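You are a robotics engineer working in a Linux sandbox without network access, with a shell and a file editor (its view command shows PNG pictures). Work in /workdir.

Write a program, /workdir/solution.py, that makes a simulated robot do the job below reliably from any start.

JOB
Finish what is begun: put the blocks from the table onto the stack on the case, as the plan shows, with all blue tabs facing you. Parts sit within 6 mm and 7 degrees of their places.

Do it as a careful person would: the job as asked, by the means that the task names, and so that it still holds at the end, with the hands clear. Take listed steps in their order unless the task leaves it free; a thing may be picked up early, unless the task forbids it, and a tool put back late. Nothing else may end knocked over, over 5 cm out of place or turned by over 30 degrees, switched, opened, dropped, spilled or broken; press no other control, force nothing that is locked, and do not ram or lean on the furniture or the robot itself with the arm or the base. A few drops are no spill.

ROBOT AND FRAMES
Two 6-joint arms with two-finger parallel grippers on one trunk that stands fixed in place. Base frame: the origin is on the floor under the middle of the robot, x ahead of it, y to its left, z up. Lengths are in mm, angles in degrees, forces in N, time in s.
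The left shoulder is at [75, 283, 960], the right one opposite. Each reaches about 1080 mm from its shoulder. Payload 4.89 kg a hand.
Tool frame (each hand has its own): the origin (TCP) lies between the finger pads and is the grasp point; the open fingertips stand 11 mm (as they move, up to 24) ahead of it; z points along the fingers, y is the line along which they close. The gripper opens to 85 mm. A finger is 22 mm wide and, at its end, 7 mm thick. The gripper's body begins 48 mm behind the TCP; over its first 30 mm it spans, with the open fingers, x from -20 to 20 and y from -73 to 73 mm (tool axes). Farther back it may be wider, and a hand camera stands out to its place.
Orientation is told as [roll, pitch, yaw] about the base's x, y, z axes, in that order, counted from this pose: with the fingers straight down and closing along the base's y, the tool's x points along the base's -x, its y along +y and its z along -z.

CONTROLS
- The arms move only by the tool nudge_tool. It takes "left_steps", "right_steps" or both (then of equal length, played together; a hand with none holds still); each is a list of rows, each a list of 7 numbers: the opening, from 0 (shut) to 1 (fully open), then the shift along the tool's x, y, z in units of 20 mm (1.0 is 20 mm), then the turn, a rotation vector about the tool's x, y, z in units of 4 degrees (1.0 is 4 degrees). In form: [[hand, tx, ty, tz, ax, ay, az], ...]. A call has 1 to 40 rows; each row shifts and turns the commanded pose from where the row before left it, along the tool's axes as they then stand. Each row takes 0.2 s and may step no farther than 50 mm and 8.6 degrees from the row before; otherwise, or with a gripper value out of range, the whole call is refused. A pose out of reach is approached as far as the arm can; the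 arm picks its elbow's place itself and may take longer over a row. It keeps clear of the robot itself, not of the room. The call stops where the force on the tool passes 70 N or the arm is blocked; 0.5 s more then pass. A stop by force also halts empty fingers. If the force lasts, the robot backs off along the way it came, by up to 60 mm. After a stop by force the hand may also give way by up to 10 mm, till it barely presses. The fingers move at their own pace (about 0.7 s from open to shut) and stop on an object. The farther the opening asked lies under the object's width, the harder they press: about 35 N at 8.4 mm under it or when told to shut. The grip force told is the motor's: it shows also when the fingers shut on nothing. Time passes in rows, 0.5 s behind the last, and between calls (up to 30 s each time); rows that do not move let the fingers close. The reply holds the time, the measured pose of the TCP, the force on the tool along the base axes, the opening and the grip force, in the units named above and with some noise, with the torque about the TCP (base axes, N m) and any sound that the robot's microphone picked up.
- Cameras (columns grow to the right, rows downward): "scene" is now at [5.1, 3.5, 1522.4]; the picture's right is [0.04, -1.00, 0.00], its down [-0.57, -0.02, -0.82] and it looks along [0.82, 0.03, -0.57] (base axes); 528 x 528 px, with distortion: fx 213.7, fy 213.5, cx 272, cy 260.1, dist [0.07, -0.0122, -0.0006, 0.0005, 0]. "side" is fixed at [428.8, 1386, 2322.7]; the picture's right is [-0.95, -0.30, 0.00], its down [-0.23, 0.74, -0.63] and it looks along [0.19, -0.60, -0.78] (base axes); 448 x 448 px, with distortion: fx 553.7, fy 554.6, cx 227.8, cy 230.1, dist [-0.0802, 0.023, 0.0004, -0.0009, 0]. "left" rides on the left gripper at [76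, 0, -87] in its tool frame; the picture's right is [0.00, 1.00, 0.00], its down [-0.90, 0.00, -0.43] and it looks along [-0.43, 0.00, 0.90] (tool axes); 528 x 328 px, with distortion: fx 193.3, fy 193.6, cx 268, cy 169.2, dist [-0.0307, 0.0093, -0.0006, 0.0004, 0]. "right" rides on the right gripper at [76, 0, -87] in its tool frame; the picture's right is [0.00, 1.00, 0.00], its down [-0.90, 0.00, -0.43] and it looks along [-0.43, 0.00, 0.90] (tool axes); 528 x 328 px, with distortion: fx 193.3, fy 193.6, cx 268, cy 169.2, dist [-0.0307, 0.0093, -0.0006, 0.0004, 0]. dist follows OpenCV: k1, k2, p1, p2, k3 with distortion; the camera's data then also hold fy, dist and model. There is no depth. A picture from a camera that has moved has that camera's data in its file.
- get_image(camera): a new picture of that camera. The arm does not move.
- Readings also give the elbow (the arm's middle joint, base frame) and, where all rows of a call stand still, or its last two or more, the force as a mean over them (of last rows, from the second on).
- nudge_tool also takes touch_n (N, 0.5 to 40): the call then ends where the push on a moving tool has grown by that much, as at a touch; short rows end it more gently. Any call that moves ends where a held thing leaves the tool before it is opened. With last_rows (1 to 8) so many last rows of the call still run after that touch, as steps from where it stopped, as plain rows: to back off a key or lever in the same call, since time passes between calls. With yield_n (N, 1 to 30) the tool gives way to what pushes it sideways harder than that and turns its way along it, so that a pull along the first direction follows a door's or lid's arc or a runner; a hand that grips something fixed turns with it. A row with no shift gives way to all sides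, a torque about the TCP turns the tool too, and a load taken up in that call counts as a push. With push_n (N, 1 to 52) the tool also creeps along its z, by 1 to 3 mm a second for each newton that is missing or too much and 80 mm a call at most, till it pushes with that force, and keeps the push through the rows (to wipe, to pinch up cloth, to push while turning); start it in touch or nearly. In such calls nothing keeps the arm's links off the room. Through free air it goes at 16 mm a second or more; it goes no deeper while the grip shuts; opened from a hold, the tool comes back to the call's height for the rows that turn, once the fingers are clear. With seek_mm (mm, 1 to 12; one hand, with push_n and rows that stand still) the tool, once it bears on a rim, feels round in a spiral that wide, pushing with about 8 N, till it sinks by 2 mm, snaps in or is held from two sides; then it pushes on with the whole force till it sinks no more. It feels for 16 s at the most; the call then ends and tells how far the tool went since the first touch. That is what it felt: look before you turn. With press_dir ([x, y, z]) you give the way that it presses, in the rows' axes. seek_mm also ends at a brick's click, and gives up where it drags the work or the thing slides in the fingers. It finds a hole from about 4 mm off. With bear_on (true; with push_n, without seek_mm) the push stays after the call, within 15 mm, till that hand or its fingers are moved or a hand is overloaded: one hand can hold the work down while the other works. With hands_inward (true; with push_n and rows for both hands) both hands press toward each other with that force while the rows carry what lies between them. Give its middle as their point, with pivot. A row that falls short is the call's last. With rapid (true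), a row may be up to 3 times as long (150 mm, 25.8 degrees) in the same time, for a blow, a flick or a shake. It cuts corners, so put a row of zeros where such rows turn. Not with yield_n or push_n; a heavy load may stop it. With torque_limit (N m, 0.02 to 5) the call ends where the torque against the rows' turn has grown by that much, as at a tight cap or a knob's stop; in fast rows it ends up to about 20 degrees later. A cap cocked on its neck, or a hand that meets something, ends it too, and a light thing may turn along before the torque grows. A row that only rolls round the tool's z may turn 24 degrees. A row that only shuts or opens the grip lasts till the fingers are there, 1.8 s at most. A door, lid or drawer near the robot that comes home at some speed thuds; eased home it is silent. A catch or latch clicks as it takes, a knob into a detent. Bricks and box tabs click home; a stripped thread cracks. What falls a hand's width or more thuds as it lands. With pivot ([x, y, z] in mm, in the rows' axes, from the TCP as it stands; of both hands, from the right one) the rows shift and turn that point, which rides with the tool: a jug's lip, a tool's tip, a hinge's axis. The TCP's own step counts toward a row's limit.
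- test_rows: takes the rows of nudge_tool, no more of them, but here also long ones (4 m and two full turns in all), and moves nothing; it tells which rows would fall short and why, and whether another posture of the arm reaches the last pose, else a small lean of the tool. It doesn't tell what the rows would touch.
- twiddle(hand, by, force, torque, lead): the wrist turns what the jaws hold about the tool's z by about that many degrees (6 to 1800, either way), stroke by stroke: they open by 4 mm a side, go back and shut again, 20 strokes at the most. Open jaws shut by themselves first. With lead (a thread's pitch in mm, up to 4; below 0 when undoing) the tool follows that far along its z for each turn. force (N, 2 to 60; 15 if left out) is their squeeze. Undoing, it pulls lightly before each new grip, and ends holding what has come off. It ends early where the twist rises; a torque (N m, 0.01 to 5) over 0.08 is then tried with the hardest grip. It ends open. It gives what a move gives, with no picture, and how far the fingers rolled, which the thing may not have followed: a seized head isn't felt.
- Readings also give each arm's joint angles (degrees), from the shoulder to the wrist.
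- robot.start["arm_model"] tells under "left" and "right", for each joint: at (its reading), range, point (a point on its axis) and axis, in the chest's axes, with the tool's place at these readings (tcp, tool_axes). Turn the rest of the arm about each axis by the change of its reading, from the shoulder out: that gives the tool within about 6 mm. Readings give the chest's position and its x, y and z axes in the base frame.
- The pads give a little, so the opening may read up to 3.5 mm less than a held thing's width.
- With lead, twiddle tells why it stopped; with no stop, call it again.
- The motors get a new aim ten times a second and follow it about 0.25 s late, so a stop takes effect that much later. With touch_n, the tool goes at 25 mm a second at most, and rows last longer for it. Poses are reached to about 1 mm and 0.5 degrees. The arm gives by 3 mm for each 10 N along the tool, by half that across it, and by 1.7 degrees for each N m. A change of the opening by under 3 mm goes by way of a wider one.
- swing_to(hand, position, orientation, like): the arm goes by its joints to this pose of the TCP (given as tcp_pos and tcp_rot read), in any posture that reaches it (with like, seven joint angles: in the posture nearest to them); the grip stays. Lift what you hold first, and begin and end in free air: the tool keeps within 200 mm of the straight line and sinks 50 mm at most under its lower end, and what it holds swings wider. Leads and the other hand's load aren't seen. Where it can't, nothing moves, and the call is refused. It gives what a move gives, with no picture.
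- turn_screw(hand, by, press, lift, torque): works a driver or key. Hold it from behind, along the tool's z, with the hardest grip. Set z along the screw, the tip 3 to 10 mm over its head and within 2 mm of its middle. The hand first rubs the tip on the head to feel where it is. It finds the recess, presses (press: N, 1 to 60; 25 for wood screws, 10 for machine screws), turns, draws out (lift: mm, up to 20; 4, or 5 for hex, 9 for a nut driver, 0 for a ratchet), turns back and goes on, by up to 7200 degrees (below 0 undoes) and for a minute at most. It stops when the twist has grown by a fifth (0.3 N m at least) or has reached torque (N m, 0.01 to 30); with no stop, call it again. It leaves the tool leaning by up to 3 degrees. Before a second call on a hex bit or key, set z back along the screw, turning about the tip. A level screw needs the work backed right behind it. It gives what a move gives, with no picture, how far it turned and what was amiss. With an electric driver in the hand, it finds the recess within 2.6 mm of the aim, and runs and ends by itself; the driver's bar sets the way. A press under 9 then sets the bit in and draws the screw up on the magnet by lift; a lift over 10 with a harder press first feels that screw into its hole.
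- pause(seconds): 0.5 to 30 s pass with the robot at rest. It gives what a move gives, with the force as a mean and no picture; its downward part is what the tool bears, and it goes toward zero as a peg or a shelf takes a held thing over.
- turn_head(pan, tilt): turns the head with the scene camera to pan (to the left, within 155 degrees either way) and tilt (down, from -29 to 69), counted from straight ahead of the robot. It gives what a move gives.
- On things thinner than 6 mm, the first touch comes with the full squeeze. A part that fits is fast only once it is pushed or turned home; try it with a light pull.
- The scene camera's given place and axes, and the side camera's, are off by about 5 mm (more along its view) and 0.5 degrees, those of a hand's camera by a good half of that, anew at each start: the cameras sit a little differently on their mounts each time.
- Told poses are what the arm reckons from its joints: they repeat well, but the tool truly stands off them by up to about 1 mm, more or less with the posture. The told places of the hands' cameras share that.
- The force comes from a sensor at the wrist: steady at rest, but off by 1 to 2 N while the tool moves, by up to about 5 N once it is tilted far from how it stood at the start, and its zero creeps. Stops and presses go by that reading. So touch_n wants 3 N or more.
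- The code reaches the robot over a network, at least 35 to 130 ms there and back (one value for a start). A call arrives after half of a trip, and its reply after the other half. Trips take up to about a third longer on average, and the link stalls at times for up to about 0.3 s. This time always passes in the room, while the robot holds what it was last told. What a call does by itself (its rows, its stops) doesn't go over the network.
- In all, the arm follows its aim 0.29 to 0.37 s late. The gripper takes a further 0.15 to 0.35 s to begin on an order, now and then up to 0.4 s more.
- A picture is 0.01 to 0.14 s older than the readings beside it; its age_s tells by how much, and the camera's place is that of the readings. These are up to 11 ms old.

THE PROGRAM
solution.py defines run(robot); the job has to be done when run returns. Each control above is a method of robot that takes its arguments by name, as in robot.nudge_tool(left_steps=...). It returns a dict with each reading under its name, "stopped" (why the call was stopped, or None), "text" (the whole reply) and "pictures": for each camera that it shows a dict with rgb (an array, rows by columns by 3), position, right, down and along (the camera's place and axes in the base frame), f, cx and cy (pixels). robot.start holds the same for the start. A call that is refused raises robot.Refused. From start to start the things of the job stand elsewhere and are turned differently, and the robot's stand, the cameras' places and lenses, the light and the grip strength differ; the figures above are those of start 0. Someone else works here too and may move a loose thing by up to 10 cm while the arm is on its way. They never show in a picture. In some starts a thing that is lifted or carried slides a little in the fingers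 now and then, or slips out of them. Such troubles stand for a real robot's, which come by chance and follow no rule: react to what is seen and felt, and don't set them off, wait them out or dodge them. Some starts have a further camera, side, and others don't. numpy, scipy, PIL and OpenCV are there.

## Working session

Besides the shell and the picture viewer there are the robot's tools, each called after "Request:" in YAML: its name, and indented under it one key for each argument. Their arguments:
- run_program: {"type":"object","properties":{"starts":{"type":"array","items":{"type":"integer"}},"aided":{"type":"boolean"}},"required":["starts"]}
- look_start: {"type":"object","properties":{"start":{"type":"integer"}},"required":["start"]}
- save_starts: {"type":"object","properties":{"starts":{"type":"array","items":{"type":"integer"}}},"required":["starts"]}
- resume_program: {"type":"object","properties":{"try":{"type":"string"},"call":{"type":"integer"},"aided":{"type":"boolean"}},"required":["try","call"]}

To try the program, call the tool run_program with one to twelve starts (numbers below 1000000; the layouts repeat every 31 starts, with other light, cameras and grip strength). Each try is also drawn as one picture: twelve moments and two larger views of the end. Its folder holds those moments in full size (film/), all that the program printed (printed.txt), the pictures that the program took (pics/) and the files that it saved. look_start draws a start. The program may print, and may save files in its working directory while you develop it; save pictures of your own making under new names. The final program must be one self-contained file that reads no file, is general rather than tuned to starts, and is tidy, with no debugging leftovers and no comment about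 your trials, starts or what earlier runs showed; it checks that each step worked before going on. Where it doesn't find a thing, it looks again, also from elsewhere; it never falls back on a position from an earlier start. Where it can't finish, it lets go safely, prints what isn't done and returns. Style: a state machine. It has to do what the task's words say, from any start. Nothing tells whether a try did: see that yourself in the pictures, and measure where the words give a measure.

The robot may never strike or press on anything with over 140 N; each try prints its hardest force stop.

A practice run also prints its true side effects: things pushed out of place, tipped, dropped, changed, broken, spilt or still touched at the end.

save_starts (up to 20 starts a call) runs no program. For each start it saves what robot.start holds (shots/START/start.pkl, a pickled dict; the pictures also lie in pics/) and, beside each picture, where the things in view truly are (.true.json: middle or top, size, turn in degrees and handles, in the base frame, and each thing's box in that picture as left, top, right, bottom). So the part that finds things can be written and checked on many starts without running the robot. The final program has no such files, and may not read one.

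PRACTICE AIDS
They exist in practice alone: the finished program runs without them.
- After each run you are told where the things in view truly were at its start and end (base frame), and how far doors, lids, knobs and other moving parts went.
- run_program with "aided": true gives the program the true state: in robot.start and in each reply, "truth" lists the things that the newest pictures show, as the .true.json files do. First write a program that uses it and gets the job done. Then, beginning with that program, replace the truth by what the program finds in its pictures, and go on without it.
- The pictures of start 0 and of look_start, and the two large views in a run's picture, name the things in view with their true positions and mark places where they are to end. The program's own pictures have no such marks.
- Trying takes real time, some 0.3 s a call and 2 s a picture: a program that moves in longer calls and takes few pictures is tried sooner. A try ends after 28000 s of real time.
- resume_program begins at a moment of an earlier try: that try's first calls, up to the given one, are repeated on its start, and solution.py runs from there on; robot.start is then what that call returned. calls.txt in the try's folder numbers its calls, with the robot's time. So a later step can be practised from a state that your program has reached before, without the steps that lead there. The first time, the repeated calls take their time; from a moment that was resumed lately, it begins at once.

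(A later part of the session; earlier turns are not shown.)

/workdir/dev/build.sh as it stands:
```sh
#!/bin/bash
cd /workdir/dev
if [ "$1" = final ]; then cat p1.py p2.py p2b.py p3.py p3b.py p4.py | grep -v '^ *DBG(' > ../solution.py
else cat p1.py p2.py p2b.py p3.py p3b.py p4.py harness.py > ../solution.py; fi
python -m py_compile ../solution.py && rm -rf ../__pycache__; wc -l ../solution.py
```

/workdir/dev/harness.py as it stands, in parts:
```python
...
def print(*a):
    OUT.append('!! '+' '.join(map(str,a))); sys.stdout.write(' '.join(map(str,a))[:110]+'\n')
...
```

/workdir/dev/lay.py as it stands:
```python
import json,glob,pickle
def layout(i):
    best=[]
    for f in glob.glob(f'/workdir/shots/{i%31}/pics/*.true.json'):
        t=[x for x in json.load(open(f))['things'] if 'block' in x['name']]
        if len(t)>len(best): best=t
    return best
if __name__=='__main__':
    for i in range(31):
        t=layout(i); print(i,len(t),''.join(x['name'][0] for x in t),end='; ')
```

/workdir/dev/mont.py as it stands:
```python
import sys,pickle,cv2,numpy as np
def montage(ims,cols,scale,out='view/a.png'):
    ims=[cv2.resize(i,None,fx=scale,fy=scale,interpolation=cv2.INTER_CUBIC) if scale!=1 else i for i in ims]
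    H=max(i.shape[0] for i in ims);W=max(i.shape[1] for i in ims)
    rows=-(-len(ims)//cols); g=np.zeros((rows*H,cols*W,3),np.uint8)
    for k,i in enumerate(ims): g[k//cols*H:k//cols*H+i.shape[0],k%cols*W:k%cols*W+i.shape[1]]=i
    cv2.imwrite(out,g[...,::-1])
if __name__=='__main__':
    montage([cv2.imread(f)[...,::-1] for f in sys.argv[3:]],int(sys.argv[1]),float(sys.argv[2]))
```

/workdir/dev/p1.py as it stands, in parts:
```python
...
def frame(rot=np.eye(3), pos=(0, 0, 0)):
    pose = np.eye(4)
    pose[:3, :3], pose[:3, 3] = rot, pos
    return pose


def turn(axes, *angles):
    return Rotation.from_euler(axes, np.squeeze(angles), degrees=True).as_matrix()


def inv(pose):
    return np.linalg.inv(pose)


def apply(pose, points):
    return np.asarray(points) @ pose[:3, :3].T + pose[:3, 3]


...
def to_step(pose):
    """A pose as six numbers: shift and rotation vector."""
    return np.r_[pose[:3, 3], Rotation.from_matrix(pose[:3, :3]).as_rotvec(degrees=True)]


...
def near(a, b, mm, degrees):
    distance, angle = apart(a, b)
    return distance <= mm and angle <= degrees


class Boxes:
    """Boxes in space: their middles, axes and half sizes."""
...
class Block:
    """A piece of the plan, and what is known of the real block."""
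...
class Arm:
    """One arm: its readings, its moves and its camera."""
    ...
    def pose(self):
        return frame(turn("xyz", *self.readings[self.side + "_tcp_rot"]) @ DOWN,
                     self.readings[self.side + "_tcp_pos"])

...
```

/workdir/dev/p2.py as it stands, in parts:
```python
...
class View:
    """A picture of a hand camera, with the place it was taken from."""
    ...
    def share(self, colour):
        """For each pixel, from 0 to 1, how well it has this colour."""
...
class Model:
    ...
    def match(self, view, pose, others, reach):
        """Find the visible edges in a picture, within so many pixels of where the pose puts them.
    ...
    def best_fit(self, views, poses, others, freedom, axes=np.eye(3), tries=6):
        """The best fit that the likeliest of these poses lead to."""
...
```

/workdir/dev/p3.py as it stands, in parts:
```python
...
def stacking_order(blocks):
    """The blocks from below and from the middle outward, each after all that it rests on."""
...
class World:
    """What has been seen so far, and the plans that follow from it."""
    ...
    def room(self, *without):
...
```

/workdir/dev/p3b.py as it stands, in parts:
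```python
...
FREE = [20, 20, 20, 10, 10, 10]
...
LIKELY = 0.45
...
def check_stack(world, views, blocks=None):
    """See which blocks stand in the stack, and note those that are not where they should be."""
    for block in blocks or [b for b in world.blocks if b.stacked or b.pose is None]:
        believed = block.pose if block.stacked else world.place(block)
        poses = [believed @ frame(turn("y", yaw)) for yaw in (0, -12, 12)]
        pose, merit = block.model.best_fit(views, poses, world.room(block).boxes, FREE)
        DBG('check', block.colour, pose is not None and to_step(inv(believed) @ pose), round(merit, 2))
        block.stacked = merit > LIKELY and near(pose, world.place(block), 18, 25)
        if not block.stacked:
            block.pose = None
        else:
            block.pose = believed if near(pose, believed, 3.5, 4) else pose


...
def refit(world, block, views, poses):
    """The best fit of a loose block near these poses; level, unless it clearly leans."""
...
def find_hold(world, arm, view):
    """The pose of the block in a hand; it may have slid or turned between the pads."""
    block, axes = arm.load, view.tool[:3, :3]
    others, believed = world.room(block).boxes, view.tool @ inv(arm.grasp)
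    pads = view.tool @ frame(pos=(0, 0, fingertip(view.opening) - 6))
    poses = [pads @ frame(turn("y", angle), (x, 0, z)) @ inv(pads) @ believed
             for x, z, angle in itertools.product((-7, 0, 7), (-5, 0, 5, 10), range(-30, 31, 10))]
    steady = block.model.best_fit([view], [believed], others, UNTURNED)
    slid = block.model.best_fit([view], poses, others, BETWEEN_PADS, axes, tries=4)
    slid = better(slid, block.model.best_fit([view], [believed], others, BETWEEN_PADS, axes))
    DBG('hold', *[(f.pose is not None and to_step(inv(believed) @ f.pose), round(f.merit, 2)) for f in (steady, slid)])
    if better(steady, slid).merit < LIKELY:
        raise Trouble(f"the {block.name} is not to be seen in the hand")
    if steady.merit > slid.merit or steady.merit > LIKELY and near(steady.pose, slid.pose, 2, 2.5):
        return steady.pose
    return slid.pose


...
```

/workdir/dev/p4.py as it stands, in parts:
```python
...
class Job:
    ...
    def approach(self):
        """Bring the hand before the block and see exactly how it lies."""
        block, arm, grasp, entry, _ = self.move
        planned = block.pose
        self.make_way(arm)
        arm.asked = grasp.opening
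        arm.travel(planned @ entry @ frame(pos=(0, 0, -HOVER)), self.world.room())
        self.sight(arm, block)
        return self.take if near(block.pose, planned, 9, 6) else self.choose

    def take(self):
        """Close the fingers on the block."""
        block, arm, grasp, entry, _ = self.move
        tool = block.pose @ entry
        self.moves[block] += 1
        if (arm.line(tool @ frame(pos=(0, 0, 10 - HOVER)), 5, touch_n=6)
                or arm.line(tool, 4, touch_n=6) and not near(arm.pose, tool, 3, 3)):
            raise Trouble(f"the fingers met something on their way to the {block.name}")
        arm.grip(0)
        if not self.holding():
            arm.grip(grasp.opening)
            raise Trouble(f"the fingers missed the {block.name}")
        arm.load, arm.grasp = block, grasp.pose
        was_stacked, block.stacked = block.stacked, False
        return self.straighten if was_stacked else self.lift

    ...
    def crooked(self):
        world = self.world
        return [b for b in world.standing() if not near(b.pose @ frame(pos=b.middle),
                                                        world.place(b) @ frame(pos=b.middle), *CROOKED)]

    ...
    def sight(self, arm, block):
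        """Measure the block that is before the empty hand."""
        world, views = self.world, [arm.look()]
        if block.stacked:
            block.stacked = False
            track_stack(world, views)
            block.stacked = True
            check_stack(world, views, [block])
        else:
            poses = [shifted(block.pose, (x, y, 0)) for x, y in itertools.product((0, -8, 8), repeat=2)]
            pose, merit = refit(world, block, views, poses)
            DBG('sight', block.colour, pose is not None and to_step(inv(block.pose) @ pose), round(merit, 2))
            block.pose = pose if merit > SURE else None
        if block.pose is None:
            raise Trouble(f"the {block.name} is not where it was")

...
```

```bash
cd /workdir && cat >> dev/lib.py <<'E'
class Rb: start=pickle.load(open('/workdir/shots/0/start.pkl','rb'))
def make_arms():
    rd=dict(Rb.start); return [Arm(Rb,s,rd) for s in ('left','right')]
def fresh_blocks(): return stacking_order([Block(*p) for p in PLAN])
BL=fresh_blocks()
def load_log(run):
    L=pickle.load(open(f'/workdir/runs/{run}/log.pkl','rb'))
    for i,l in enumerate(L):
        l['mount']=[k for k in L if k['side']==l['side']][-1]['mount']; l['i']=i; l['run']=run
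    return L
def view_of(l):
    if 'view' not in l: l['view']=View(l['picture'],l['pose'],l['mount'],l['opening'])
    return l['view']
def world_of(l,true=False,blocks=None):
    import copy
    w=World(make_arms()); w.blocks=[copy.copy(b) for b in blocks or BL]; w.stack=l['stack']; w.level=l['level']; w.board=Boxes(*l['board']); w.spots=l['spots']
    for b,(n,p,s) in zip(w.blocks,l['belief']):
        b.pose,b.stacked=p,s
        if n==l['load']: b.pose=l['pose']@inv(l['grasp'])
        if true and p is not None:
            mid=(b.corners.max(0)+b.corners.min(0))/2; c=apply(b.pose,mid)
            t=min([t for t in l['truth'] if 'block' in t['name']],key=lambda t:np.linalg.norm(t['centre']-c))
            if np.linalg.norm(t['centre']-c)<25:
                R=turn('z',t['yaw'])@turn('x',t['tilt'] if abs(t['tilt']-90)>1.5 else 90); b.pose=frame(R,np.array(t['centre'])-R@mid)
    w.cur=next((b for b in w.blocks if b.name==l['block']),None)
    return w
def draw_match(view,model,pose,others,scale=4,reach=2):
    import types
    keep={}
    def tr(fr,ev,arg):
        if ev=='return' and fr.f_code.co_name=='match': keep.update(fr.f_locals)
    sys.setprofile(tr); model.match(view,pose,others,reach); sys.setprofile(None)
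    im=cv2.resize((view.rgb**0.8*255).astype(np.uint8),None,fx=scale,fy=scale,interpolation=cv2.INTER_CUBIC)
    v=keep['valid']; P=keep['pixel'][v]
    for p,n,s,d in zip(P,keep['normal'][v],keep['shift'][v],keep['distinct'][v]):
        a=(p+.5)*scale-.5; b=(p+n*np.clip(s,-4,4)+.5)*scale-.5
        cv2.circle(im,tuple((a*16).astype(int).tolist()),24,(255,255,255),-1,cv2.LINE_AA,4)
        if d>.08: cv2.circle(im,tuple((b*16).astype(int).tolist()),int(12+24*d),(0,255,0),-1,cv2.LINE_AA,4)
    lo=np.maximum((P.min(0)-10)*scale,0).astype(int); hi=((P.max(0)+10)*scale).astype(int)
    return im[lo[1]:hi[1],lo[0]:hi[0]]
E
cat > dev/v5.py <<'E'
exec(open('/workdir/dev/lib.py').read())
L=load_log(sys.argv[1]); ims=[]
for a in sys.argv[2:]:
    i,*c=a.split(':'); l=L[int(i)]; w=world_of(l,True); b=w.cur if not c else [b for b in w.blocks if b.colour==c[0]][-1]
    ims.append(draw_match(view_of(l),b.model,b.pose,w.room(b).boxes,4 if not c else 7))
montage(ims,len(ims),1)
E
python dev/v5.py 009_start0 50 63 53:pink
```

```text
(no output)
```

View /workdir/view/a.png

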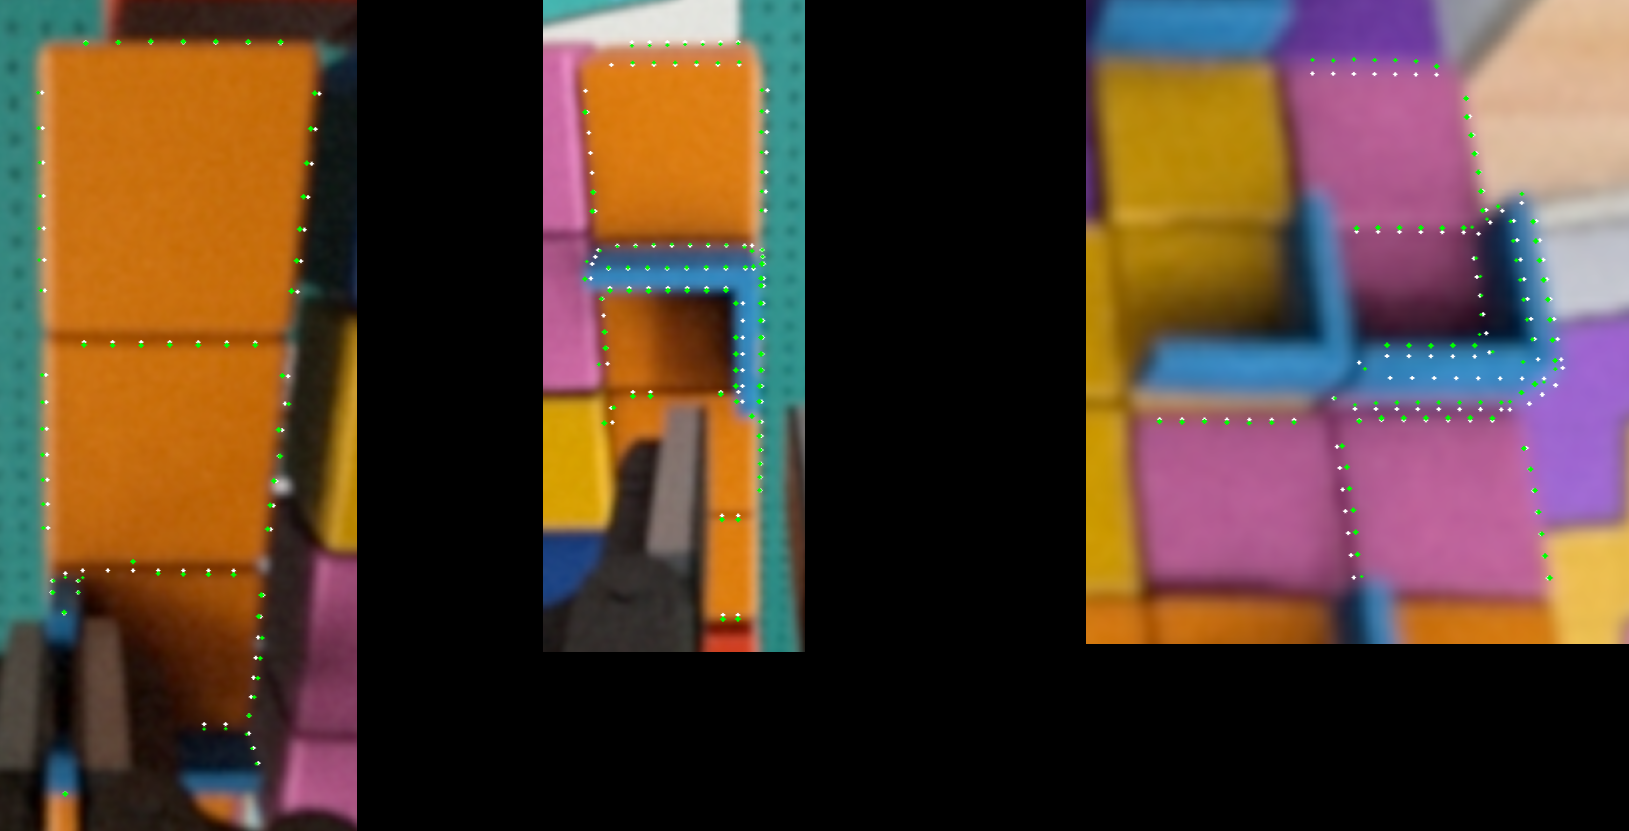

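```bash
cd /workdir && python - <<'E'
p=open('dev/p3b.py').read()
p=p.replace('''    if steady.merit > slid.merit or steady.merit > LIKELY and near(steady.pose, slid.pose, 2, 2.5):
        return steady.pose
    return slid.pose
''','''    return slid.pose if slid.merit > steady.merit + 0.04 else steady.pose
''')
p=p.replace("pose, merit = block.model.best_fit(views, poses, world.room(block).boxes, FREE)","pose, merit = refit(world, block, views, poses)")
open('dev/p3b.py','w').write(p)
p=open('dev/p4.py').read()
p=p.replace('''        return self.take if near(block.pose, planned, 9, 6) else self.choose
''','''        needed = not block.stacked or block in self.crooked()
        return self.take if needed and near(block.pose, planned, 9, 6) else self.choose
''').replace('''        self.moves[block] += 1
''','').replace('''        planned = block.pose
''','''        planned = block.pose
        self.moves[block] += 1
''')
open('dev/p4.py','w').write(p)
E
dev/build.sh
```

```text
1594 ../solution.py
```

Request:
run_program:
  starts: [100,101,102,103,104,105,106,107,108,110,111,112]
  aided: true

```text
start 100: the program ran to its end; ended at 656 s after 445 calls; force stops 0; side effects: none; picture: runs/010_start100/film.png
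truly, at the start (base frame, mm): square block middle [793.0, -213.0, 857.0], turned -90.0 degrees; l-shaped block middle [793.0, -119.0, 857.0], turned -90.0 degrees; l-shaped block middle [793.0, -7.0, 857.0], turned -90.0 degrees; zigzag block middle [702.0, 169.0, 765.0], turned -137.0 degrees; zigzag block middle [911.0, 181.0, 765.0], turned 170.0 degrees; t-shaped block middle [752.0, 295.0, 765.0], turned 98.0 degrees; l-shaped block middle [903.0, 340.0, 765.0], turned -68.0 degrees; t-shaped block middle [762.0, -373.0, 765.0], turned -36.0 degrees; l-shaped block middle [1032.0, -398.0, 765.0], turned -71.0 degrees; straight block middle [785.0, -534.0, 765.0], turned 174.0 degrees; small aluminium case middle [793.0, -100.0, 780.0], turned -90.0 degrees
truly, at the end (base frame, mm): square block middle [793.0, -213.0, 857.0], turned -90.0 degrees; l-shaped block middle [794.0, -119.0, 857.0], turned -90.0 degrees; l-shaped block middle [794.0, -7.0, 857.0], turned -90.0 degrees; zigzag block middle [793.0, -24.0, 913.0], turned -91.0 degrees; zigzag block middle [793.0, -100.0, 913.0], turned -90.0 degrees; t-shaped block middle [793.0, -176.0, 913.0], turned -91.0 degrees; l-shaped block middle [794.0, 15.0, 913.0], turned -90.0 degrees; t-shaped block middle [793.0, -215.0, 950.0], turned -90.0 degrees; l-shaped block middle [794.0, -157.0, 968.0], turned -90.0 degrees; straight block middle [794.0, -25.0, 987.0], turned -91.0 degrees
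The stack stands as the plan shows.

start 101: the program ran to its end; ended at 623 s after 390 calls; force stops 0; side effects: none; picture: runs/010_start101/film.png
truly, at the start (base frame, mm): square block middle [843.0, -163.0, 857.0], turned -90.0 degrees; l-shaped block middle [843.0, -69.0, 857.0], turned -90.0 degrees; l-shaped block middle [844.0, 43.0, 857.0], turned -90.0 degrees; zigzag block middle [780.0, 214.0, 765.0], turned -107.0 degrees; zigzag block middle [927.0, 220.0, 765.0], turned -80.0 degrees; t-shaped block middle [817.0, 459.0, 765.0], turned 71.0 degrees; l-shaped block middle [936.0, 347.0, 765.0], turned -91.0 degrees; t-shaped block middle [871.0, -477.0, 765.0], turned 116.0 degrees; l-shaped block middle [1070.0, -263.0, 765.0], turned 10.0 degrees; straight block middle [716.0, -328.0, 765.0], turned -54.0 degrees; small aluminium case middle [843.0, -50.0, 780.0], turned -90.0 degrees
truly, at the end (base frame, mm): square block middle [844.0, -164.0, 857.0], turned -91.0 degrees; l-shaped block middle [844.0, -69.0, 857.0], turned -90.0 degrees; l-shaped block middle [844.0, 43.0, 857.0], turned -90.0 degrees; zigzag block middle [845.0, 27.0, 913.0], turned -90.0 degrees; zigzag block middle [842.0, -50.0, 913.0], turned -90.0 degrees; t-shaped block middle [843.0, -126.0, 913.0], turned -91.0 degrees; l-shaped block middle [844.0, 65.0, 913.0], turned -89.0 degrees; t-shaped block middle [844.0, -166.0, 950.0], turned -89.0 degrees; l-shaped block middle [843.0, -107.0, 968.0], turned -90.0 degrees; straight block middle [844.0, 26.0, 987.0], turned -90.0 degrees
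The stack stands as the plan shows.

start 102: the program ran to its end; ended at 589 s after 385 calls; force stops 0; side effects: none; picture: runs/010_start102/film.png
truly, at the start (base frame, mm): square block middle [793.0, -113.0, 857.0], turned -90.0 degrees; l-shaped block middle [793.0, -19.0, 857.0], turned -90.0 degrees; l-shaped block middle [794.0, 93.0, 857.0], turned -90.0 degrees; zigzag block middle [678.0, 283.0, 765.0], turned -92.0 degrees; zigzag block middle [853.0, 267.0, 765.0], turned -66.0 degrees; t-shaped block middle [737.0, 408.0, 765.0], turned 50.0 degrees; l-shaped block middle [920.0, 382.0, 765.0], turned 92.0 degrees; t-shaped block middle [727.0, -378.0, 765.0], turned 11.0 degrees; l-shaped block middle [949.0, -430.0, 765.0], turned -46.0 degrees; straight block middle [817.0, -259.0, 765.0], turned 8.0 degrees; small aluminium case middle [793.0, 0.0, 780.0], turned -90.0 degrees
truly, at the end (base frame, mm): square block middle [793.0, -114.0, 857.0], turned -90.0 degrees; l-shaped block middle [794.0, -19.0, 857.0], turned -90.0 degrees; l-shaped block middle [794.0, 93.0, 857.0], turned -90.0 degrees; zigzag block middle [794.0, 77.0, 913.0], turned -90.0 degrees; zigzag block middle [794.0, 0.0, 913.0], turned -90.0 degrees; t-shaped block middle [794.0, -77.0, 913.0], turned -90.0 degrees; l-shaped block middle [795.0, 115.0, 913.0], turned -90.0 degrees; t-shaped block middle [794.0, -115.0, 950.0], turned -90.0 degrees; l-shaped block middle [795.0, -57.0, 968.0], turned -89.0 degrees; straight block middle [795.0, 76.0, 987.0], turned -90.0 degrees
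The stack stands as the plan shows.

start 103: the program ran to its end; ended at 613 s after 404 calls; force stops 0; side effects: none; picture: runs/010_start103/film.png
truly, at the start (base frame, mm): square block middle [843.0, -113.0, 857.0], turned -90.0 degrees; l-shaped block middle [843.0, -19.0, 857.0], turned -90.0 degrees; l-shaped block middle [844.0, 93.0, 857.0], turned -90.0 degrees; zigzag block middle [950.0, 503.0, 765.0], turned -178.0 degrees; zigzag block middle [927.0, 271.0, 765.0], turned 81.0 degrees; t-shaped block middle [740.0, 310.0, 765.0], turned -68.0 degrees; l-shaped block middle [739.0, 492.0, 765.0], turned 51.0 degrees; t-shaped block middle [940.0, -366.0, 765.0], turned -15.0 degrees; l-shaped block middle [1032.0, -202.0, 765.0], turned -158.0 degrees; straight block middle [803.0, -336.0, 765.0], turned 51.0 degrees; small aluminium case middle [843.0, 0.0, 780.0], turned -90.0 degrees
truly, at the end (base frame, mm): square block middle [843.0, -113.0, 857.0], turned -90.0 degrees; l-shaped block middle [844.0, -18.0, 857.0], turned -90.0 degrees; l-shaped block middle [844.0, 94.0, 857.0], turned -90.0 degrees; zigzag block middle [844.0, 77.0, 913.0], turned -90.0 degrees; zigzag block middle [843.0, 1.0, 913.0], turned -90.0 degrees; t-shaped block middle [843.0, -76.0, 913.0], turned -90.0 degrees; l-shaped block middle [843.0, 115.0, 913.0], turned -90.0 degrees; t-shaped block middle [844.0, -114.0, 950.0], turned -90.0 degrees; l-shaped block middle [843.0, -56.0, 968.0], turned -90.0 degrees; straight block middle [838.0, 78.0, 987.0], turned -90.0 degrees
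The stack stands as the plan shows.

start 104: the program ran to its end; ended at 590 s after 393 calls; force stops 0; side effects: none; picture: runs/010_start104/film.png
truly, at the start (base frame, mm): square block middle [793.0, -113.0, 857.0], turned -90.0 degrees; l-shaped block middle [793.0, -19.0, 857.0], turned -90.0 degrees; l-shaped block middle [794.0, 93.0, 857.0], turned -90.0 degrees; zigzag block middle [705.0, 357.0, 765.0], turned 72.0 degrees; zigzag block middle [854.0, 283.0, 765.0], turned -81.0 degrees; t-shaped block middle [689.0, 517.0, 765.0], turned 72.0 degrees; l-shaped block middle [847.0, 489.0, 765.0], turned 167.0 degrees; t-shaped block middle [981.0, -179.0, 765.0], turned -129.0 degrees; l-shaped block middle [829.0, -443.0, 765.0], turned 28.0 degrees; straight block middle [670.0, -360.0, 765.0], turned -69.0 degrees; small aluminium case middle [793.0, 0.0, 780.0], turned -90.0 degrees
truly, at the end (base frame, mm): square block middle [793.0, -114.0, 857.0], turned -90.0 degrees; l-shaped block middle [794.0, -19.0, 857.0], turned -90.0 degrees; l-shaped block middle [794.0, 93.0, 857.0], turned -90.0 degrees; zigzag block middle [793.0, 75.0, 913.0], turned -90.0 degrees; zigzag block middle [793.0, -1.0, 913.0], turned -90.0 degrees; t-shaped block middle [795.0, -76.0, 913.0], turned -90.0 degrees; l-shaped block middle [794.0, 115.0, 913.0], turned -90.0 degrees; t-shaped block middle [794.0, -115.0, 950.0], turned -89.0 degrees; l-shaped block middle [794.0, -58.0, 968.0], turned -90.0 degrees; straight block middle [794.0, 76.0, 987.0], turned -90.0 degrees
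The stack stands as the plan shows.

start 105: the program ran to its end; ended at 637 s after 385 calls; force stops 0; side effects: none; picture: runs/010_start105/film.png
truly, at the start (base frame, mm): square block middle [793.0, -213.0, 857.0], turned -90.0 degrees; l-shaped block middle [793.0, -119.0, 857.0], turned -90.0 degrees; l-shaped block middle [793.0, -7.0, 857.0], turned -90.0 degrees; zigzag block middle [699.0, 159.0, 765.0], turned -77.0 degrees; zigzag block middle [863.0, 174.0, 765.0], turned -61.0 degrees; t-shaped block middle [699.0, 289.0, 765.0], turned -90.0 degrees; l-shaped block middle [863.0, 397.0, 765.0], turned -77.0 degrees; t-shaped block middle [761.0, -379.0, 765.0], turned 99.0 degrees; l-shaped block middle [887.0, -560.0, 765.0], turned -20.0 degrees; straight block middle [690.0, -564.0, 765.0], turned -153.0 degrees
truly, at the end (base frame, mm): square block middle [793.0, -213.0, 857.0], turned -90.0 degrees; l-shaped block middle [794.0, -118.0, 857.0], turned -90.0 degrees; l-shaped block middle [794.0, -7.0, 857.0], turned -90.0 degrees; zigzag block middle [795.0, -23.0, 913.0], turned -90.0 degrees; zigzag block middle [793.0, -99.0, 913.0], turned -90.0 degrees; t-shaped block middle [794.0, -175.0, 913.0], turned -90.0 degrees; l-shaped block middle [794.0, 14.0, 913.0], turned -90.0 degrees; t-shaped block middle [795.0, -214.0, 950.0], turned -90.0 degrees; l-shaped block middle [793.0, -156.0, 968.0], turned -89.0 degrees; straight block middle [792.0, -23.0, 987.0], turned -94.0 degrees
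The stack stands as the plan shows.

start 106: the program ran to its end; ended at 624 s after 389 calls; force stops 0; side effects: none; picture: runs/010_start106/film.png
truly, at the start (base frame, mm): square block middle [793.0, -63.0, 857.0], turned -90.0 degrees; l-shaped block middle [794.0, 31.0, 857.0], turned -90.0 degrees; l-shaped block middle [794.0, 143.0, 857.0], turned -90.0 degrees; zigzag block middle [704.0, 358.0, 765.0], turned -28.0 degrees; zigzag block middle [891.0, 410.0, 765.0], turned 140.0 degrees; t-shaped block middle [659.0, 513.0, 765.0], turned 163.0 degrees; l-shaped block middle [873.0, 574.0, 765.0], turned -156.0 degrees; t-shaped block middle [774.0, -310.0, 765.0], turned 180.0 degrees; l-shaped block middle [944.0, -310.0, 765.0], turned -42.0 degrees; straight block middle [668.0, -281.0, 765.0], turned -58.0 degrees; small aluminium case middle [793.0, 50.0, 780.0], turned -90.0 degrees
truly, at the end (base frame, mm): square block middle [794.0, -63.0, 857.0], turned -90.0 degrees; l-shaped block middle [794.0, 31.0, 857.0], turned -90.0 degrees; l-shaped block middle [794.0, 143.0, 857.0], turned -90.0 degrees; zigzag block middle [794.0, 126.0, 913.0], turned -90.0 degrees; zigzag block middle [795.0, 50.0, 913.0], turned -90.0 degrees; t-shaped block middle [794.0, -27.0, 913.0], turned -90.0 degrees; l-shaped block middle [794.0, 164.0, 913.0], turned -91.0 degrees; t-shaped block middle [794.0, -64.0, 950.0], turned -90.0 degrees; l-shaped block middle [794.0, -6.0, 968.0], turned -89.0 degrees; straight block middle [793.0, 126.0, 987.0], turned -90.0 degrees
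The stack stands as the plan shows.

start 107: the program ran to its end; ended at 741 s after 454 calls; force stops 0; side effects: none; picture: runs/010_start107/film.png
truly, at the start (base frame, mm): square block middle [793.0, -63.0, 857.0], turned -90.0 degrees; l-shaped block middle [794.0, 31.0, 857.0], turned -90.0 degrees; l-shaped block middle [794.0, 143.0, 857.0], turned -90.0 degrees; zigzag block middle [890.0, 552.0, 765.0], turned 106.0 degrees; zigzag block middle [932.0, 320.0, 765.0], turned 2.0 degrees; t-shaped block middle [740.0, 574.0, 765.0], turned -49.0 degrees; l-shaped block middle [819.0, 439.0, 765.0], turned -98.0 degrees; t-shaped block middle [771.0, -290.0, 765.0], turned -14.0 degrees; l-shaped block middle [1003.0, -273.0, 765.0], turned -49.0 degrees; straight block middle [663.0, -282.0, 765.0], turned -92.0 degrees; small aluminium case middle [793.0, 50.0, 780.0], turned -90.0 degrees
truly, at the end (base frame, mm): square block middle [794.0, -64.0, 857.0], turned -90.0 degrees; l-shaped block middle [794.0, 31.0, 857.0], turned -90.0 degrees; l-shaped block middle [794.0, 143.0, 857.0], turned -90.0 degrees; zigzag block middle [794.0, 126.0, 913.0], turned -90.0 degrees; zigzag block middle [792.0, 50.0, 913.0], turned -90.0 degrees; t-shaped block middle [794.0, -27.0, 913.0], turned -90.0 degrees; l-shaped block middle [794.0, 164.0, 913.0], turned -90.0 degrees; t-shaped block middle [794.0, -66.0, 950.0], turned -90.0 degrees; l-shaped block middle [793.0, -8.0, 968.0], turned -90.0 degrees; straight block middle [794.0, 126.0, 987.0], turned -90.0 degrees
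survey: not found: the yellow block of column 2, row 3
approach: the white block of column 6, row 3 is not where it was
The stack stands as the plan shows.

start 108: the program ran to its end; ended at 650 s after 411 calls; force stops 0; side effects: none; picture: runs/010_start108/film.png
truly, at the start (base frame, mm): square block middle [793.0, -63.0, 857.0], turned -90.0 degrees; l-shaped block middle [794.0, 31.0, 857.0], turned -90.0 degrees; l-shaped block middle [794.0, 143.0, 857.0], turned -90.0 degrees; zigzag block middle [695.0, 309.0, 765.0], turned -110.0 degrees; zigzag block middle [937.0, 342.0, 765.0], turned -25.0 degrees; t-shaped block middle [746.0, 515.0, 765.0], turned -30.0 degrees; l-shaped block middle [894.0, 518.0, 765.0], turned 99.0 degrees; t-shaped block middle [811.0, -268.0, 765.0], turned -160.0 degrees; l-shaped block middle [989.0, -13.0, 765.0], turned 27.0 degrees; straight block middle [634.0, -51.0, 765.0], turned -71.0 degrees; small aluminium case middle [793.0, 50.0, 780.0], turned -90.0 degrees
truly, at the end (base frame, mm): square block middle [794.0, -63.0, 857.0], turned -90.0 degrees; l-shaped block middle [794.0, 31.0, 857.0], turned -90.0 degrees; l-shaped block middle [794.0, 143.0, 857.0], turned -90.0 degrees; zigzag block middle [794.0, 127.0, 913.0], turned -91.0 degrees; zigzag block middle [793.0, 51.0, 913.0], turned -89.0 degrees; t-shaped block middle [794.0, -26.0, 913.0], turned -90.0 degrees; l-shaped block middle [794.0, 165.0, 913.0], turned -90.0 degrees; t-shaped block middle [795.0, -64.0, 950.0], turned -90.0 degrees; l-shaped block middle [795.0, -7.0, 968.0], turned -91.0 degrees; straight block middle [794.0, 126.0, 987.0], turned -91.0 degrees
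The stack stands as the plan shows.

start 110: the program ran to its end; ended at 665 s after 416 calls; force stops 0; side effects: none; picture: runs/010_start110/film.png
truly, at the start (base frame, mm): square block middle [793.0, -163.0, 857.0], turned -90.0 degrees; l-shaped block middle [793.0, -69.0, 857.0], turned -90.0 degrees; l-shaped block middle [794.0, 43.0, 857.0], turned -90.0 degrees; zigzag block middle [712.0, 196.0, 765.0], turned -91.0 degrees; zigzag block middle [879.0, 236.0, 765.0], turned -25.0 degrees; t-shaped block middle [729.0, 380.0, 765.0], turned 4.0 degrees; l-shaped block middle [871.0, 409.0, 765.0], turned 111.0 degrees; t-shaped block middle [955.0, -331.0, 765.0], turned 13.0 degrees; l-shaped block middle [788.0, -400.0, 765.0], turned -19.0 degrees; straight block middle [639.0, -301.0, 765.0], turned -77.0 degrees
truly, at the end (base frame, mm): square block middle [793.0, -163.0, 857.0], turned -90.0 degrees; l-shaped block middle [794.0, -68.0, 857.0], turned -90.0 degrees; l-shaped block middle [794.0, 44.0, 857.0], turned -90.0 degrees; zigzag block middle [794.0, 27.0, 913.0], turned -91.0 degrees; zigzag block middle [793.0, -49.0, 913.0], turned -90.0 degrees; t-shaped block middle [793.0, -126.0, 913.0], turned -90.0 degrees; l-shaped block middle [795.0, 65.0, 913.0], turned -89.0 degrees; t-shaped block middle [794.0, -164.0, 950.0], turned -89.0 degrees; l-shaped block middle [795.0, -107.0, 968.0], turned -90.0 degrees; straight block middle [793.0, 26.0, 987.0], turned -90.0 degrees
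The stack stands as the plan shows.

start 111: the program ran to its end; ended at 624 s after 398 calls; force stops 0; side effects: none; picture: runs/010_start111/film.png
truly, at the start (base frame, mm): square block middle [793.0, -113.0, 857.0], turned -90.0 degrees; l-shaped block middle [793.0, -19.0, 857.0], turned -90.0 degrees; l-shaped block middle [794.0, 93.0, 857.0], turned -90.0 degrees; zigzag block middle [638.0, 116.0, 765.0], turned -178.0 degrees; zigzag block middle [898.0, 277.0, 765.0], turned -62.0 degrees; t-shaped block middle [715.0, 307.0, 765.0], turned 58.0 degrees; l-shaped block middle [928.0, 471.0, 765.0], turned -76.0 degrees; t-shaped block middle [742.0, -407.0, 765.0], turned 12.0 degrees; l-shaped block middle [908.0, -432.0, 765.0], turned -82.0 degrees; straight block middle [632.0, -250.0, 765.0], turned 77.0 degrees; small aluminium case middle [793.0, 0.0, 780.0], turned -90.0 degrees
truly, at the end (base frame, mm): square block middle [794.0, -113.0, 857.0], turned -90.0 degrees; l-shaped block middle [794.0, -19.0, 857.0], turned -90.0 degrees; l-shaped block middle [794.0, 93.0, 857.0], turned -90.0 degrees; zigzag block middle [794.0, 77.0, 913.0], turned -90.0 degrees; zigzag block middle [793.0, 1.0, 913.0], turned -90.0 degrees; t-shaped block middle [794.0, -75.0, 913.0], turned -90.0 degrees; l-shaped block middle [794.0, 115.0, 913.0], turned -90.0 degrees; t-shaped block middle [793.0, -114.0, 950.0], turned -89.0 degrees; l-shaped block middle [793.0, -56.0, 968.0], turned -90.0 degrees; straight block middle [794.0, 76.0, 987.0], turned -91.0 degrees
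The stack stands as the plan shows.

start 112: the program ran to its end; ended at 762 s after 457 calls; force stops 0; side effects: none; picture: runs/010_start112/film.png
truly, at the start (base frame, mm): square block middle [843.0, -163.0, 857.0], turned -90.0 degrees; l-shaped block middle [843.0, -69.0, 857.0], turned -90.0 degrees; l-shaped block middle [844.0, 43.0, 857.0], turned -90.0 degrees; zigzag block middle [763.0, 264.0, 765.0], turned 0.0 degrees; zigzag block middle [952.0, 242.0, 765.0], turned 141.0 degrees; t-shaped block middle [795.0, 405.0, 765.0], turned 96.0 degrees; l-shaped block middle [978.0, 396.0, 765.0], turned -20.0 degrees; t-shaped block middle [805.0, -353.0, 765.0], turned -29.0 degrees; l-shaped block middle [1029.0, -398.0, 765.0], turned -105.0 degrees; straight block middle [682.0, -374.0, 765.0], turned 90.0 degrees; small aluminium case middle [843.0, -50.0, 780.0], turned -90.0 degrees
truly, at the end (base frame, mm): square block middle [843.0, -163.0, 857.0], turned -90.0 degrees; l-shaped block middle [844.0, -69.0, 857.0], turned -90.0 degrees; l-shaped block middle [844.0, 43.0, 857.0], turned -90.0 degrees; zigzag block middle [845.0, 27.0, 913.0], turned -91.0 degrees; zigzag block middle [843.0, -50.0, 913.0], turned -90.0 degrees; t-shaped block middle [844.0, -125.0, 913.0], turned -90.0 degrees; l-shaped block middle [845.0, 65.0, 913.0], turned -90.0 degrees; t-shaped block middle [843.0, -164.0, 950.0], turned -90.0 degrees; l-shaped block middle [843.0, -107.0, 968.0], turned -90.0 degrees; straight block middle [845.0, 26.0, 987.0], turned -91.0 degrees
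The stack stands as the plan shows.
```

```bash
cd /workdir; for s in 103 105; do grep -A200 '^approach.*orange' runs/010_start$s/out.txt | grep -v 'pic [0-9]*$' | grep -v 'nudge.*4.[34] *$' | grep -v 'check [^o]' | cut -c1-140; done; grep -n 'find\|!!' runs/010_start107/out.txt | head -30 | tr -d '\n'; grep -B3 '!! appr' runs/010_start107/out.txt
cat > dev/t15.py <<'E'
exec(open('/workdir/dev/lib.py').read())
runs=[os.path.basename(d) for d in sorted(glob.glob('runs/009*')+glob.glob('runs/010*'))]
D=collections.defaultdict(list)
for run in runs:
    L=load_log(run)
    for l,n in zip(L,L[1:]):
        if l['tag'] in('lower','lift') and l['opening']<10:
            w=world_of(l,True); b=w.cur
            if l['tag']=='lift' and n['tag']!='lower': continue
            C=frame(pos=b.middle)
            e=to_step(inv(b.pose@C)@l['pose']@inv(n['grasp'])@C)
            D[b.colour,int(n['grasp'][0,0]>0),l['tag']].append(e[[0,1,2,4]])
for k in sorted(D): print(k,len(D[k]),np.mean(D[k],0).round(1),np.std(D[k],0).round(1),np.abs(D[k]).max(0).round(1))
E
python dev/t15.py
```

```text
approach t=511.0 orange right 18.0
    pic 48 truth-belief [0.9 0.5 1.7] 51.0 0
    sight orange [ 1.2  0.   1.9  0.  -0.  -0.2] 0.84
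take t=516.5 orange right 18.0
lift t=523.6 orange right 18.0
    pic 49 truth-belief [ 0.2 -1.  -0.7] 51.0 0
    hold (([-0.2,  0.2,  0.4,  0. , -0. , -0. ]), (0.84)) (([-0.1,  0.2,  0.3,  0. , -0.5, -0. ]), (0.85))
carry t=527.4 orange right 18.0
lower t=537.7 orange right 18.0
    pic 50 truth-belief [ 0.9 -0.4  0.1] -90.0 90
    hold (([ 0.9, -1.9, -5.2,  0. , -0. , -0. ]), (0.75)) (([ 0.6, -0.8, -2.6,  0. , -0.4, -0. ]), (0.68))
    track [ 0.5 -0.7  0.5  0.   0.   0. ] 0.58
    pic 51 truth-belief [-3.9  1.2  1.9] -90.0 90
    hold (([-0. ,  0. , -0.1,  0. ,  0. , -0. ]), (0.76)) (([-0.1,  0. ,  0.5,  0. ,  0.4, -0. ]), (0.78))
    track [ 0.1 -0.4 -0.2  0.  -0.  -0. ] 0.58
seat t=552.9 orange right 18.0
release t=579.2 orange right 18.0
    pic 52 truth-belief [-3.3  0.3  2.5] -90.0 90
    track [ 0.6  0.4 -0.4  0.  -0.   0. ] 0.66
    check orange [-0.   2.8  3.6  2.   1.9 -0.4] 0.75
choose t=584.0 orange right 18.0
inspect t=584.0 
    track [-0.  -0.7 -0.4  0.   0.2  0. ] 0.6
    check orange [-1.1 -0.8  0.5  0.  -2.   0.1] 0.71
finish t=602.0 
!! The stack stands as the plan shows.
approach t=507.7 orange right 18.0
    pic 43 truth-belief [-0.2 -0.8 -1.1] -153.0 0
    sight orange [ 0.4  0.2 -0.6  0.  -0.   0. ] 0.82
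take t=515.0 orange right 18.0
lift t=522.9 orange right 18.0
    pic 44 truth-belief [-0.  -0.2 -0.1] -154.0 0
    hold (([ 0. ,  0.1,  0.3, -0. , -0. , -0. ]), (0.86)) (([ 0.1,  0.1,  0. , -0. , -0.5, -0. ]), (0.86))
carry t=527.1 orange right 18.0
lower t=535.1 orange right 18.0
    pic 45 truth-belief [1.2 0.4 0.1] -90.0 90
    hold (([ 0.4, -1.2, -4.8,  0. ,  0. , -0. ]), (0.72)) (([-0.3, -0.9, -0.9,  0. ,  3.3, -0. ]), (0.74))
    track [ 0.7 -1.5 -1.8  0.  -0.   0. ] 0.66
    pic 46 truth-belief [-3.5  1.2  1.3] -89.0 90
    hold (([-0.1,  0.1, -0.9,  0. , -0. , -0. ]), (0.7)) (([-0.9,  0. ,  4.2, -0. ,  4.1,  0. ]), (0.75))
    track [-0.1 -0.2  0.1  0.   0.   0. ] 0.67
seat t=550.0 orange right 18.0
    nudge 551.7 [755.3, -5.0, 1008.0] [-2.1, 0.4, 0.4] 4.5  
    nudge 554.3 [755.3, -5.0, 1006.0] [-1.8, 0.3, 0.4] 4.5  
    nudge 557.9 [755.6, -4.9, 1004.7] [-1.9, 0.3, 0.3] 4.5  
    nudge 561.5 [755.4, -4.9, 1003.4] [-2.0, 0.7, 0.7] 4.5  
    nudge 565.2 [755.4, -4.9, 1003.4] [-2.0, 0.7, 0.7] 4.5  
    nudge 568.8 [755.3, -4.8, 1002.3] [-2.0, 0.8, 0.9] 4.5  
    nudge 572.5 [755.3, -4.8, 1002.3] [-1.6, 0.6, 0.7] 4.5  
    nudge 576.1 [755.2, -4.8, 1001.8] [-2.0, 0.8, 3.6] 4.5  
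release t=576.1 orange right 18.0
    pic 47 truth-belief [-0.5  0.1  1.8] -94.0 90
    track [-0.2  0.3  0.   0.  -0.   0. ] 0.71
    check orange [ 0.3  2.1  0.8 -0.  -3.9  0. ] 0.77
choose t=580.9 orange right 18.0
inspect t=580.9 
    track [ 0.7  1.4  0.8 -0.   0.   0. ] 0.65
    check orange [-0.7 -0.2 -1.   0.  -3.7 -0. ] 0.72
choose t=592.6 
approach t=592.6 pink left 18.0
    pic 51 truth-belief [-1.  -1.1  1.4] -90.0 90
    track [-1.2 -0.6 -2.1 -0.  -0.   0. ] 0.56
choose t=609.3 pink left 18.0
inspect t=609.3 
    track [ 1.1  0.8  1.9 -0.  -0.1  0. ] 0.66
    check orange [-0.2 -0.   0.2 -0.  -3.5  0. ] 0.72
finish t=626.9 
!! The stack stands as the plan shows.
33:    find blue 60 0.5734:    find blue 60 0.5735:    find blue 60 0.5736:    find white 60 0.4937:    find white 60 0.4938:    find white 60 0.4939:    find yellow 60 0.4540:    find yellow 60 0.4541:    find yellow 60 0.4542:    find pink 60 0.6743:    find teal 60 0.644:    find red 60 0.5745:    find red 60 0.5746:    find red 60 0.5747:    find orange 60 0.5948:!! survey: not found: the yellow block of column 2, row 364:    find blue 1 0.5765:    find blue 48 0.5766:    find blue 60 0.5767:    find blue 60 0.5768:    find white 1 0.4569:    find white 60 0.6470:    find yellow 48 0.5771:    find yellow 60 0.5772:    find yellow 60 0.5773:    find pink 1 0.6874:    find teal 1 0.7475:    find red 1 0.6276:    find orange 1 0.7123:!! approach: the white block of column 6, row 3 is not where it wasapproach t=232.8 white left 18.0
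    pic 27 truth-belief [-0.   2.6 -1.8] -49.0 0
    sight white [-2.6  1.7 -0.4 -0.  -0.  -0.4] 0.58
!! approach: the white block of column 6, row 3 is not where it was
('blue', 0, 'lift') 13 [ 0.1 -0.1  0.4  0. ] [0.6 0.6 0.8 0.2] [1.2 0.9 1.5 0.4]
('blue', 0, 'lower') 26 [-0.1 -0.3  0.4 -0.1] [0.5 0.6 0.8 0.3] [1.4 2.2 1.9 1.2]
('blue', 1, 'lift') 2 [-0.2 -0.4  0.2 -0. ] [0.3 0.4 1.2 0. ] [0.5 0.8 1.5 0.1]
('blue', 1, 'lower') 4 [-0.5 -0.8 -0.1 -0.1] [1.  0.3 0.8 0.3] [1.9 1.  1.4 0.4]
('orange', 0, 'lift') 1 [-0.6  0.1  0.6  0.4] [0. 0. 0. 0.] [0.6 0.1 0.6 0.4]
('orange', 0, 'lower') 2 [-0.9  0.2  1.4  0.2] [0.2 0.2 0.5 0.3] [1.2 0.3 1.9 0.4]
('orange', 1, 'lift') 14 [0.2 0.2 0.9 0.1] [0.6 0.4 0.5 0.5] [1.7 1.  2.  1.6]
('orange', 1, 'lower') 28 [ 0.1 -0.3  0.   0.4] [0.5 0.9 2.1 1.2] [1.2 2.1 4.3 3.5]
('pink', 1, 'lift') 15 [ 0.1  0.1  0.8 -0. ] [0.4 0.5 0.6 0.2] [0.9 1.  2.  0.5]
('pink', 1, 'lower') 45 [0.1 0.1 1.  0.1] [0.6 0.6 0.5 0.3] [1.1 1.4 1.8 1.1]
('red', 0, 'lift') 15 [-0.1 -0.3  0.6  0.1] [0.5 0.7 0.4 0.1] [0.9 2.2 1.5 0.3]
('red', 0, 'lower') 35 [-1.1  0.1  1.7  0. ] [0.5 0.7 0.6 0.4] [2.1 1.3 2.9 1.3]
('teal', 0, 'lift') 14 [-0.3 -0.1  0.6  0. ] [0.5 0.3 0.5 0.2] [1.3 0.6 1.5 0.4]
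('teal', 0, 'lower') 28 [-1.1  0.3  1.7 -0.2] [0.5 0.7 0.5 0.3] [2.  1.7 2.8 0.9]
('teal', 1, 'lift') 1 [ 0.  -0.5  1.2  0.2] [0. 0. 0. 0.] [0.  0.5 1.2 0.2]
('teal', 1, 'lower') 2 [-0.6 -0.1  1.4 -0.2] [0.2 0.  0.3 0.1] [0.8 0.2 1.7 0.2]
('white', 0, 'lift') 15 [-0.4 -0.   0.8  0.1] [0.4 0.5 0.5 0.2] [1.  0.9 1.6 0.4]
('white', 0, 'lower') 45 [-0.6  0.2  1.   0.1] [0.5 0.7 0.7 0.4] [1.7 1.6 2.1 1.1]
('yellow', 0, 'lift') 1 [0.5 0.2 0.8 0.3] [0. 0. 0. 0.] [0.5 0.2 0.8 0.3]
('yellow', 0, 'lower') 3 [-0.1  1.1  1.1  0.6] [0.2 0.4 0.1 0. ] [0.4 1.5 1.2 0.6]
('yellow', 1, 'lift') 14 [0.1 0.  0.6 0. ] [0.3 0.5 0.9 0.2] [0.7 0.9 2.  0.4]
('yellow', 1, 'lower') 42 [ 0.  -0.   0.7  0.4] [0.7 0.6 0.8 0.8] [2.1 1.5 2.2 3. ]
```

```bash
cd /workdir && cat > dev/v6.py <<'E'
exec(open('/workdir/dev/lib.py').read())
ims=[]
for a in sys.argv[1:]:
    run,i,c=a.split(':'); l=load_log(run)[int(i)]; v=view_of(l)
    ims+=[l['picture']['rgb'],(np.dstack([v.share(c),v.share('wood')*.4,v.share('tab')])*255).astype(np.uint8)]
montage(ims[::2]+ims[1::2],len(ims)//2,1)
E
python dev/v6.py 010_start107:0:yellow 010_start107:27:white 010_start103:50:orange
```

```text
(no output)
```

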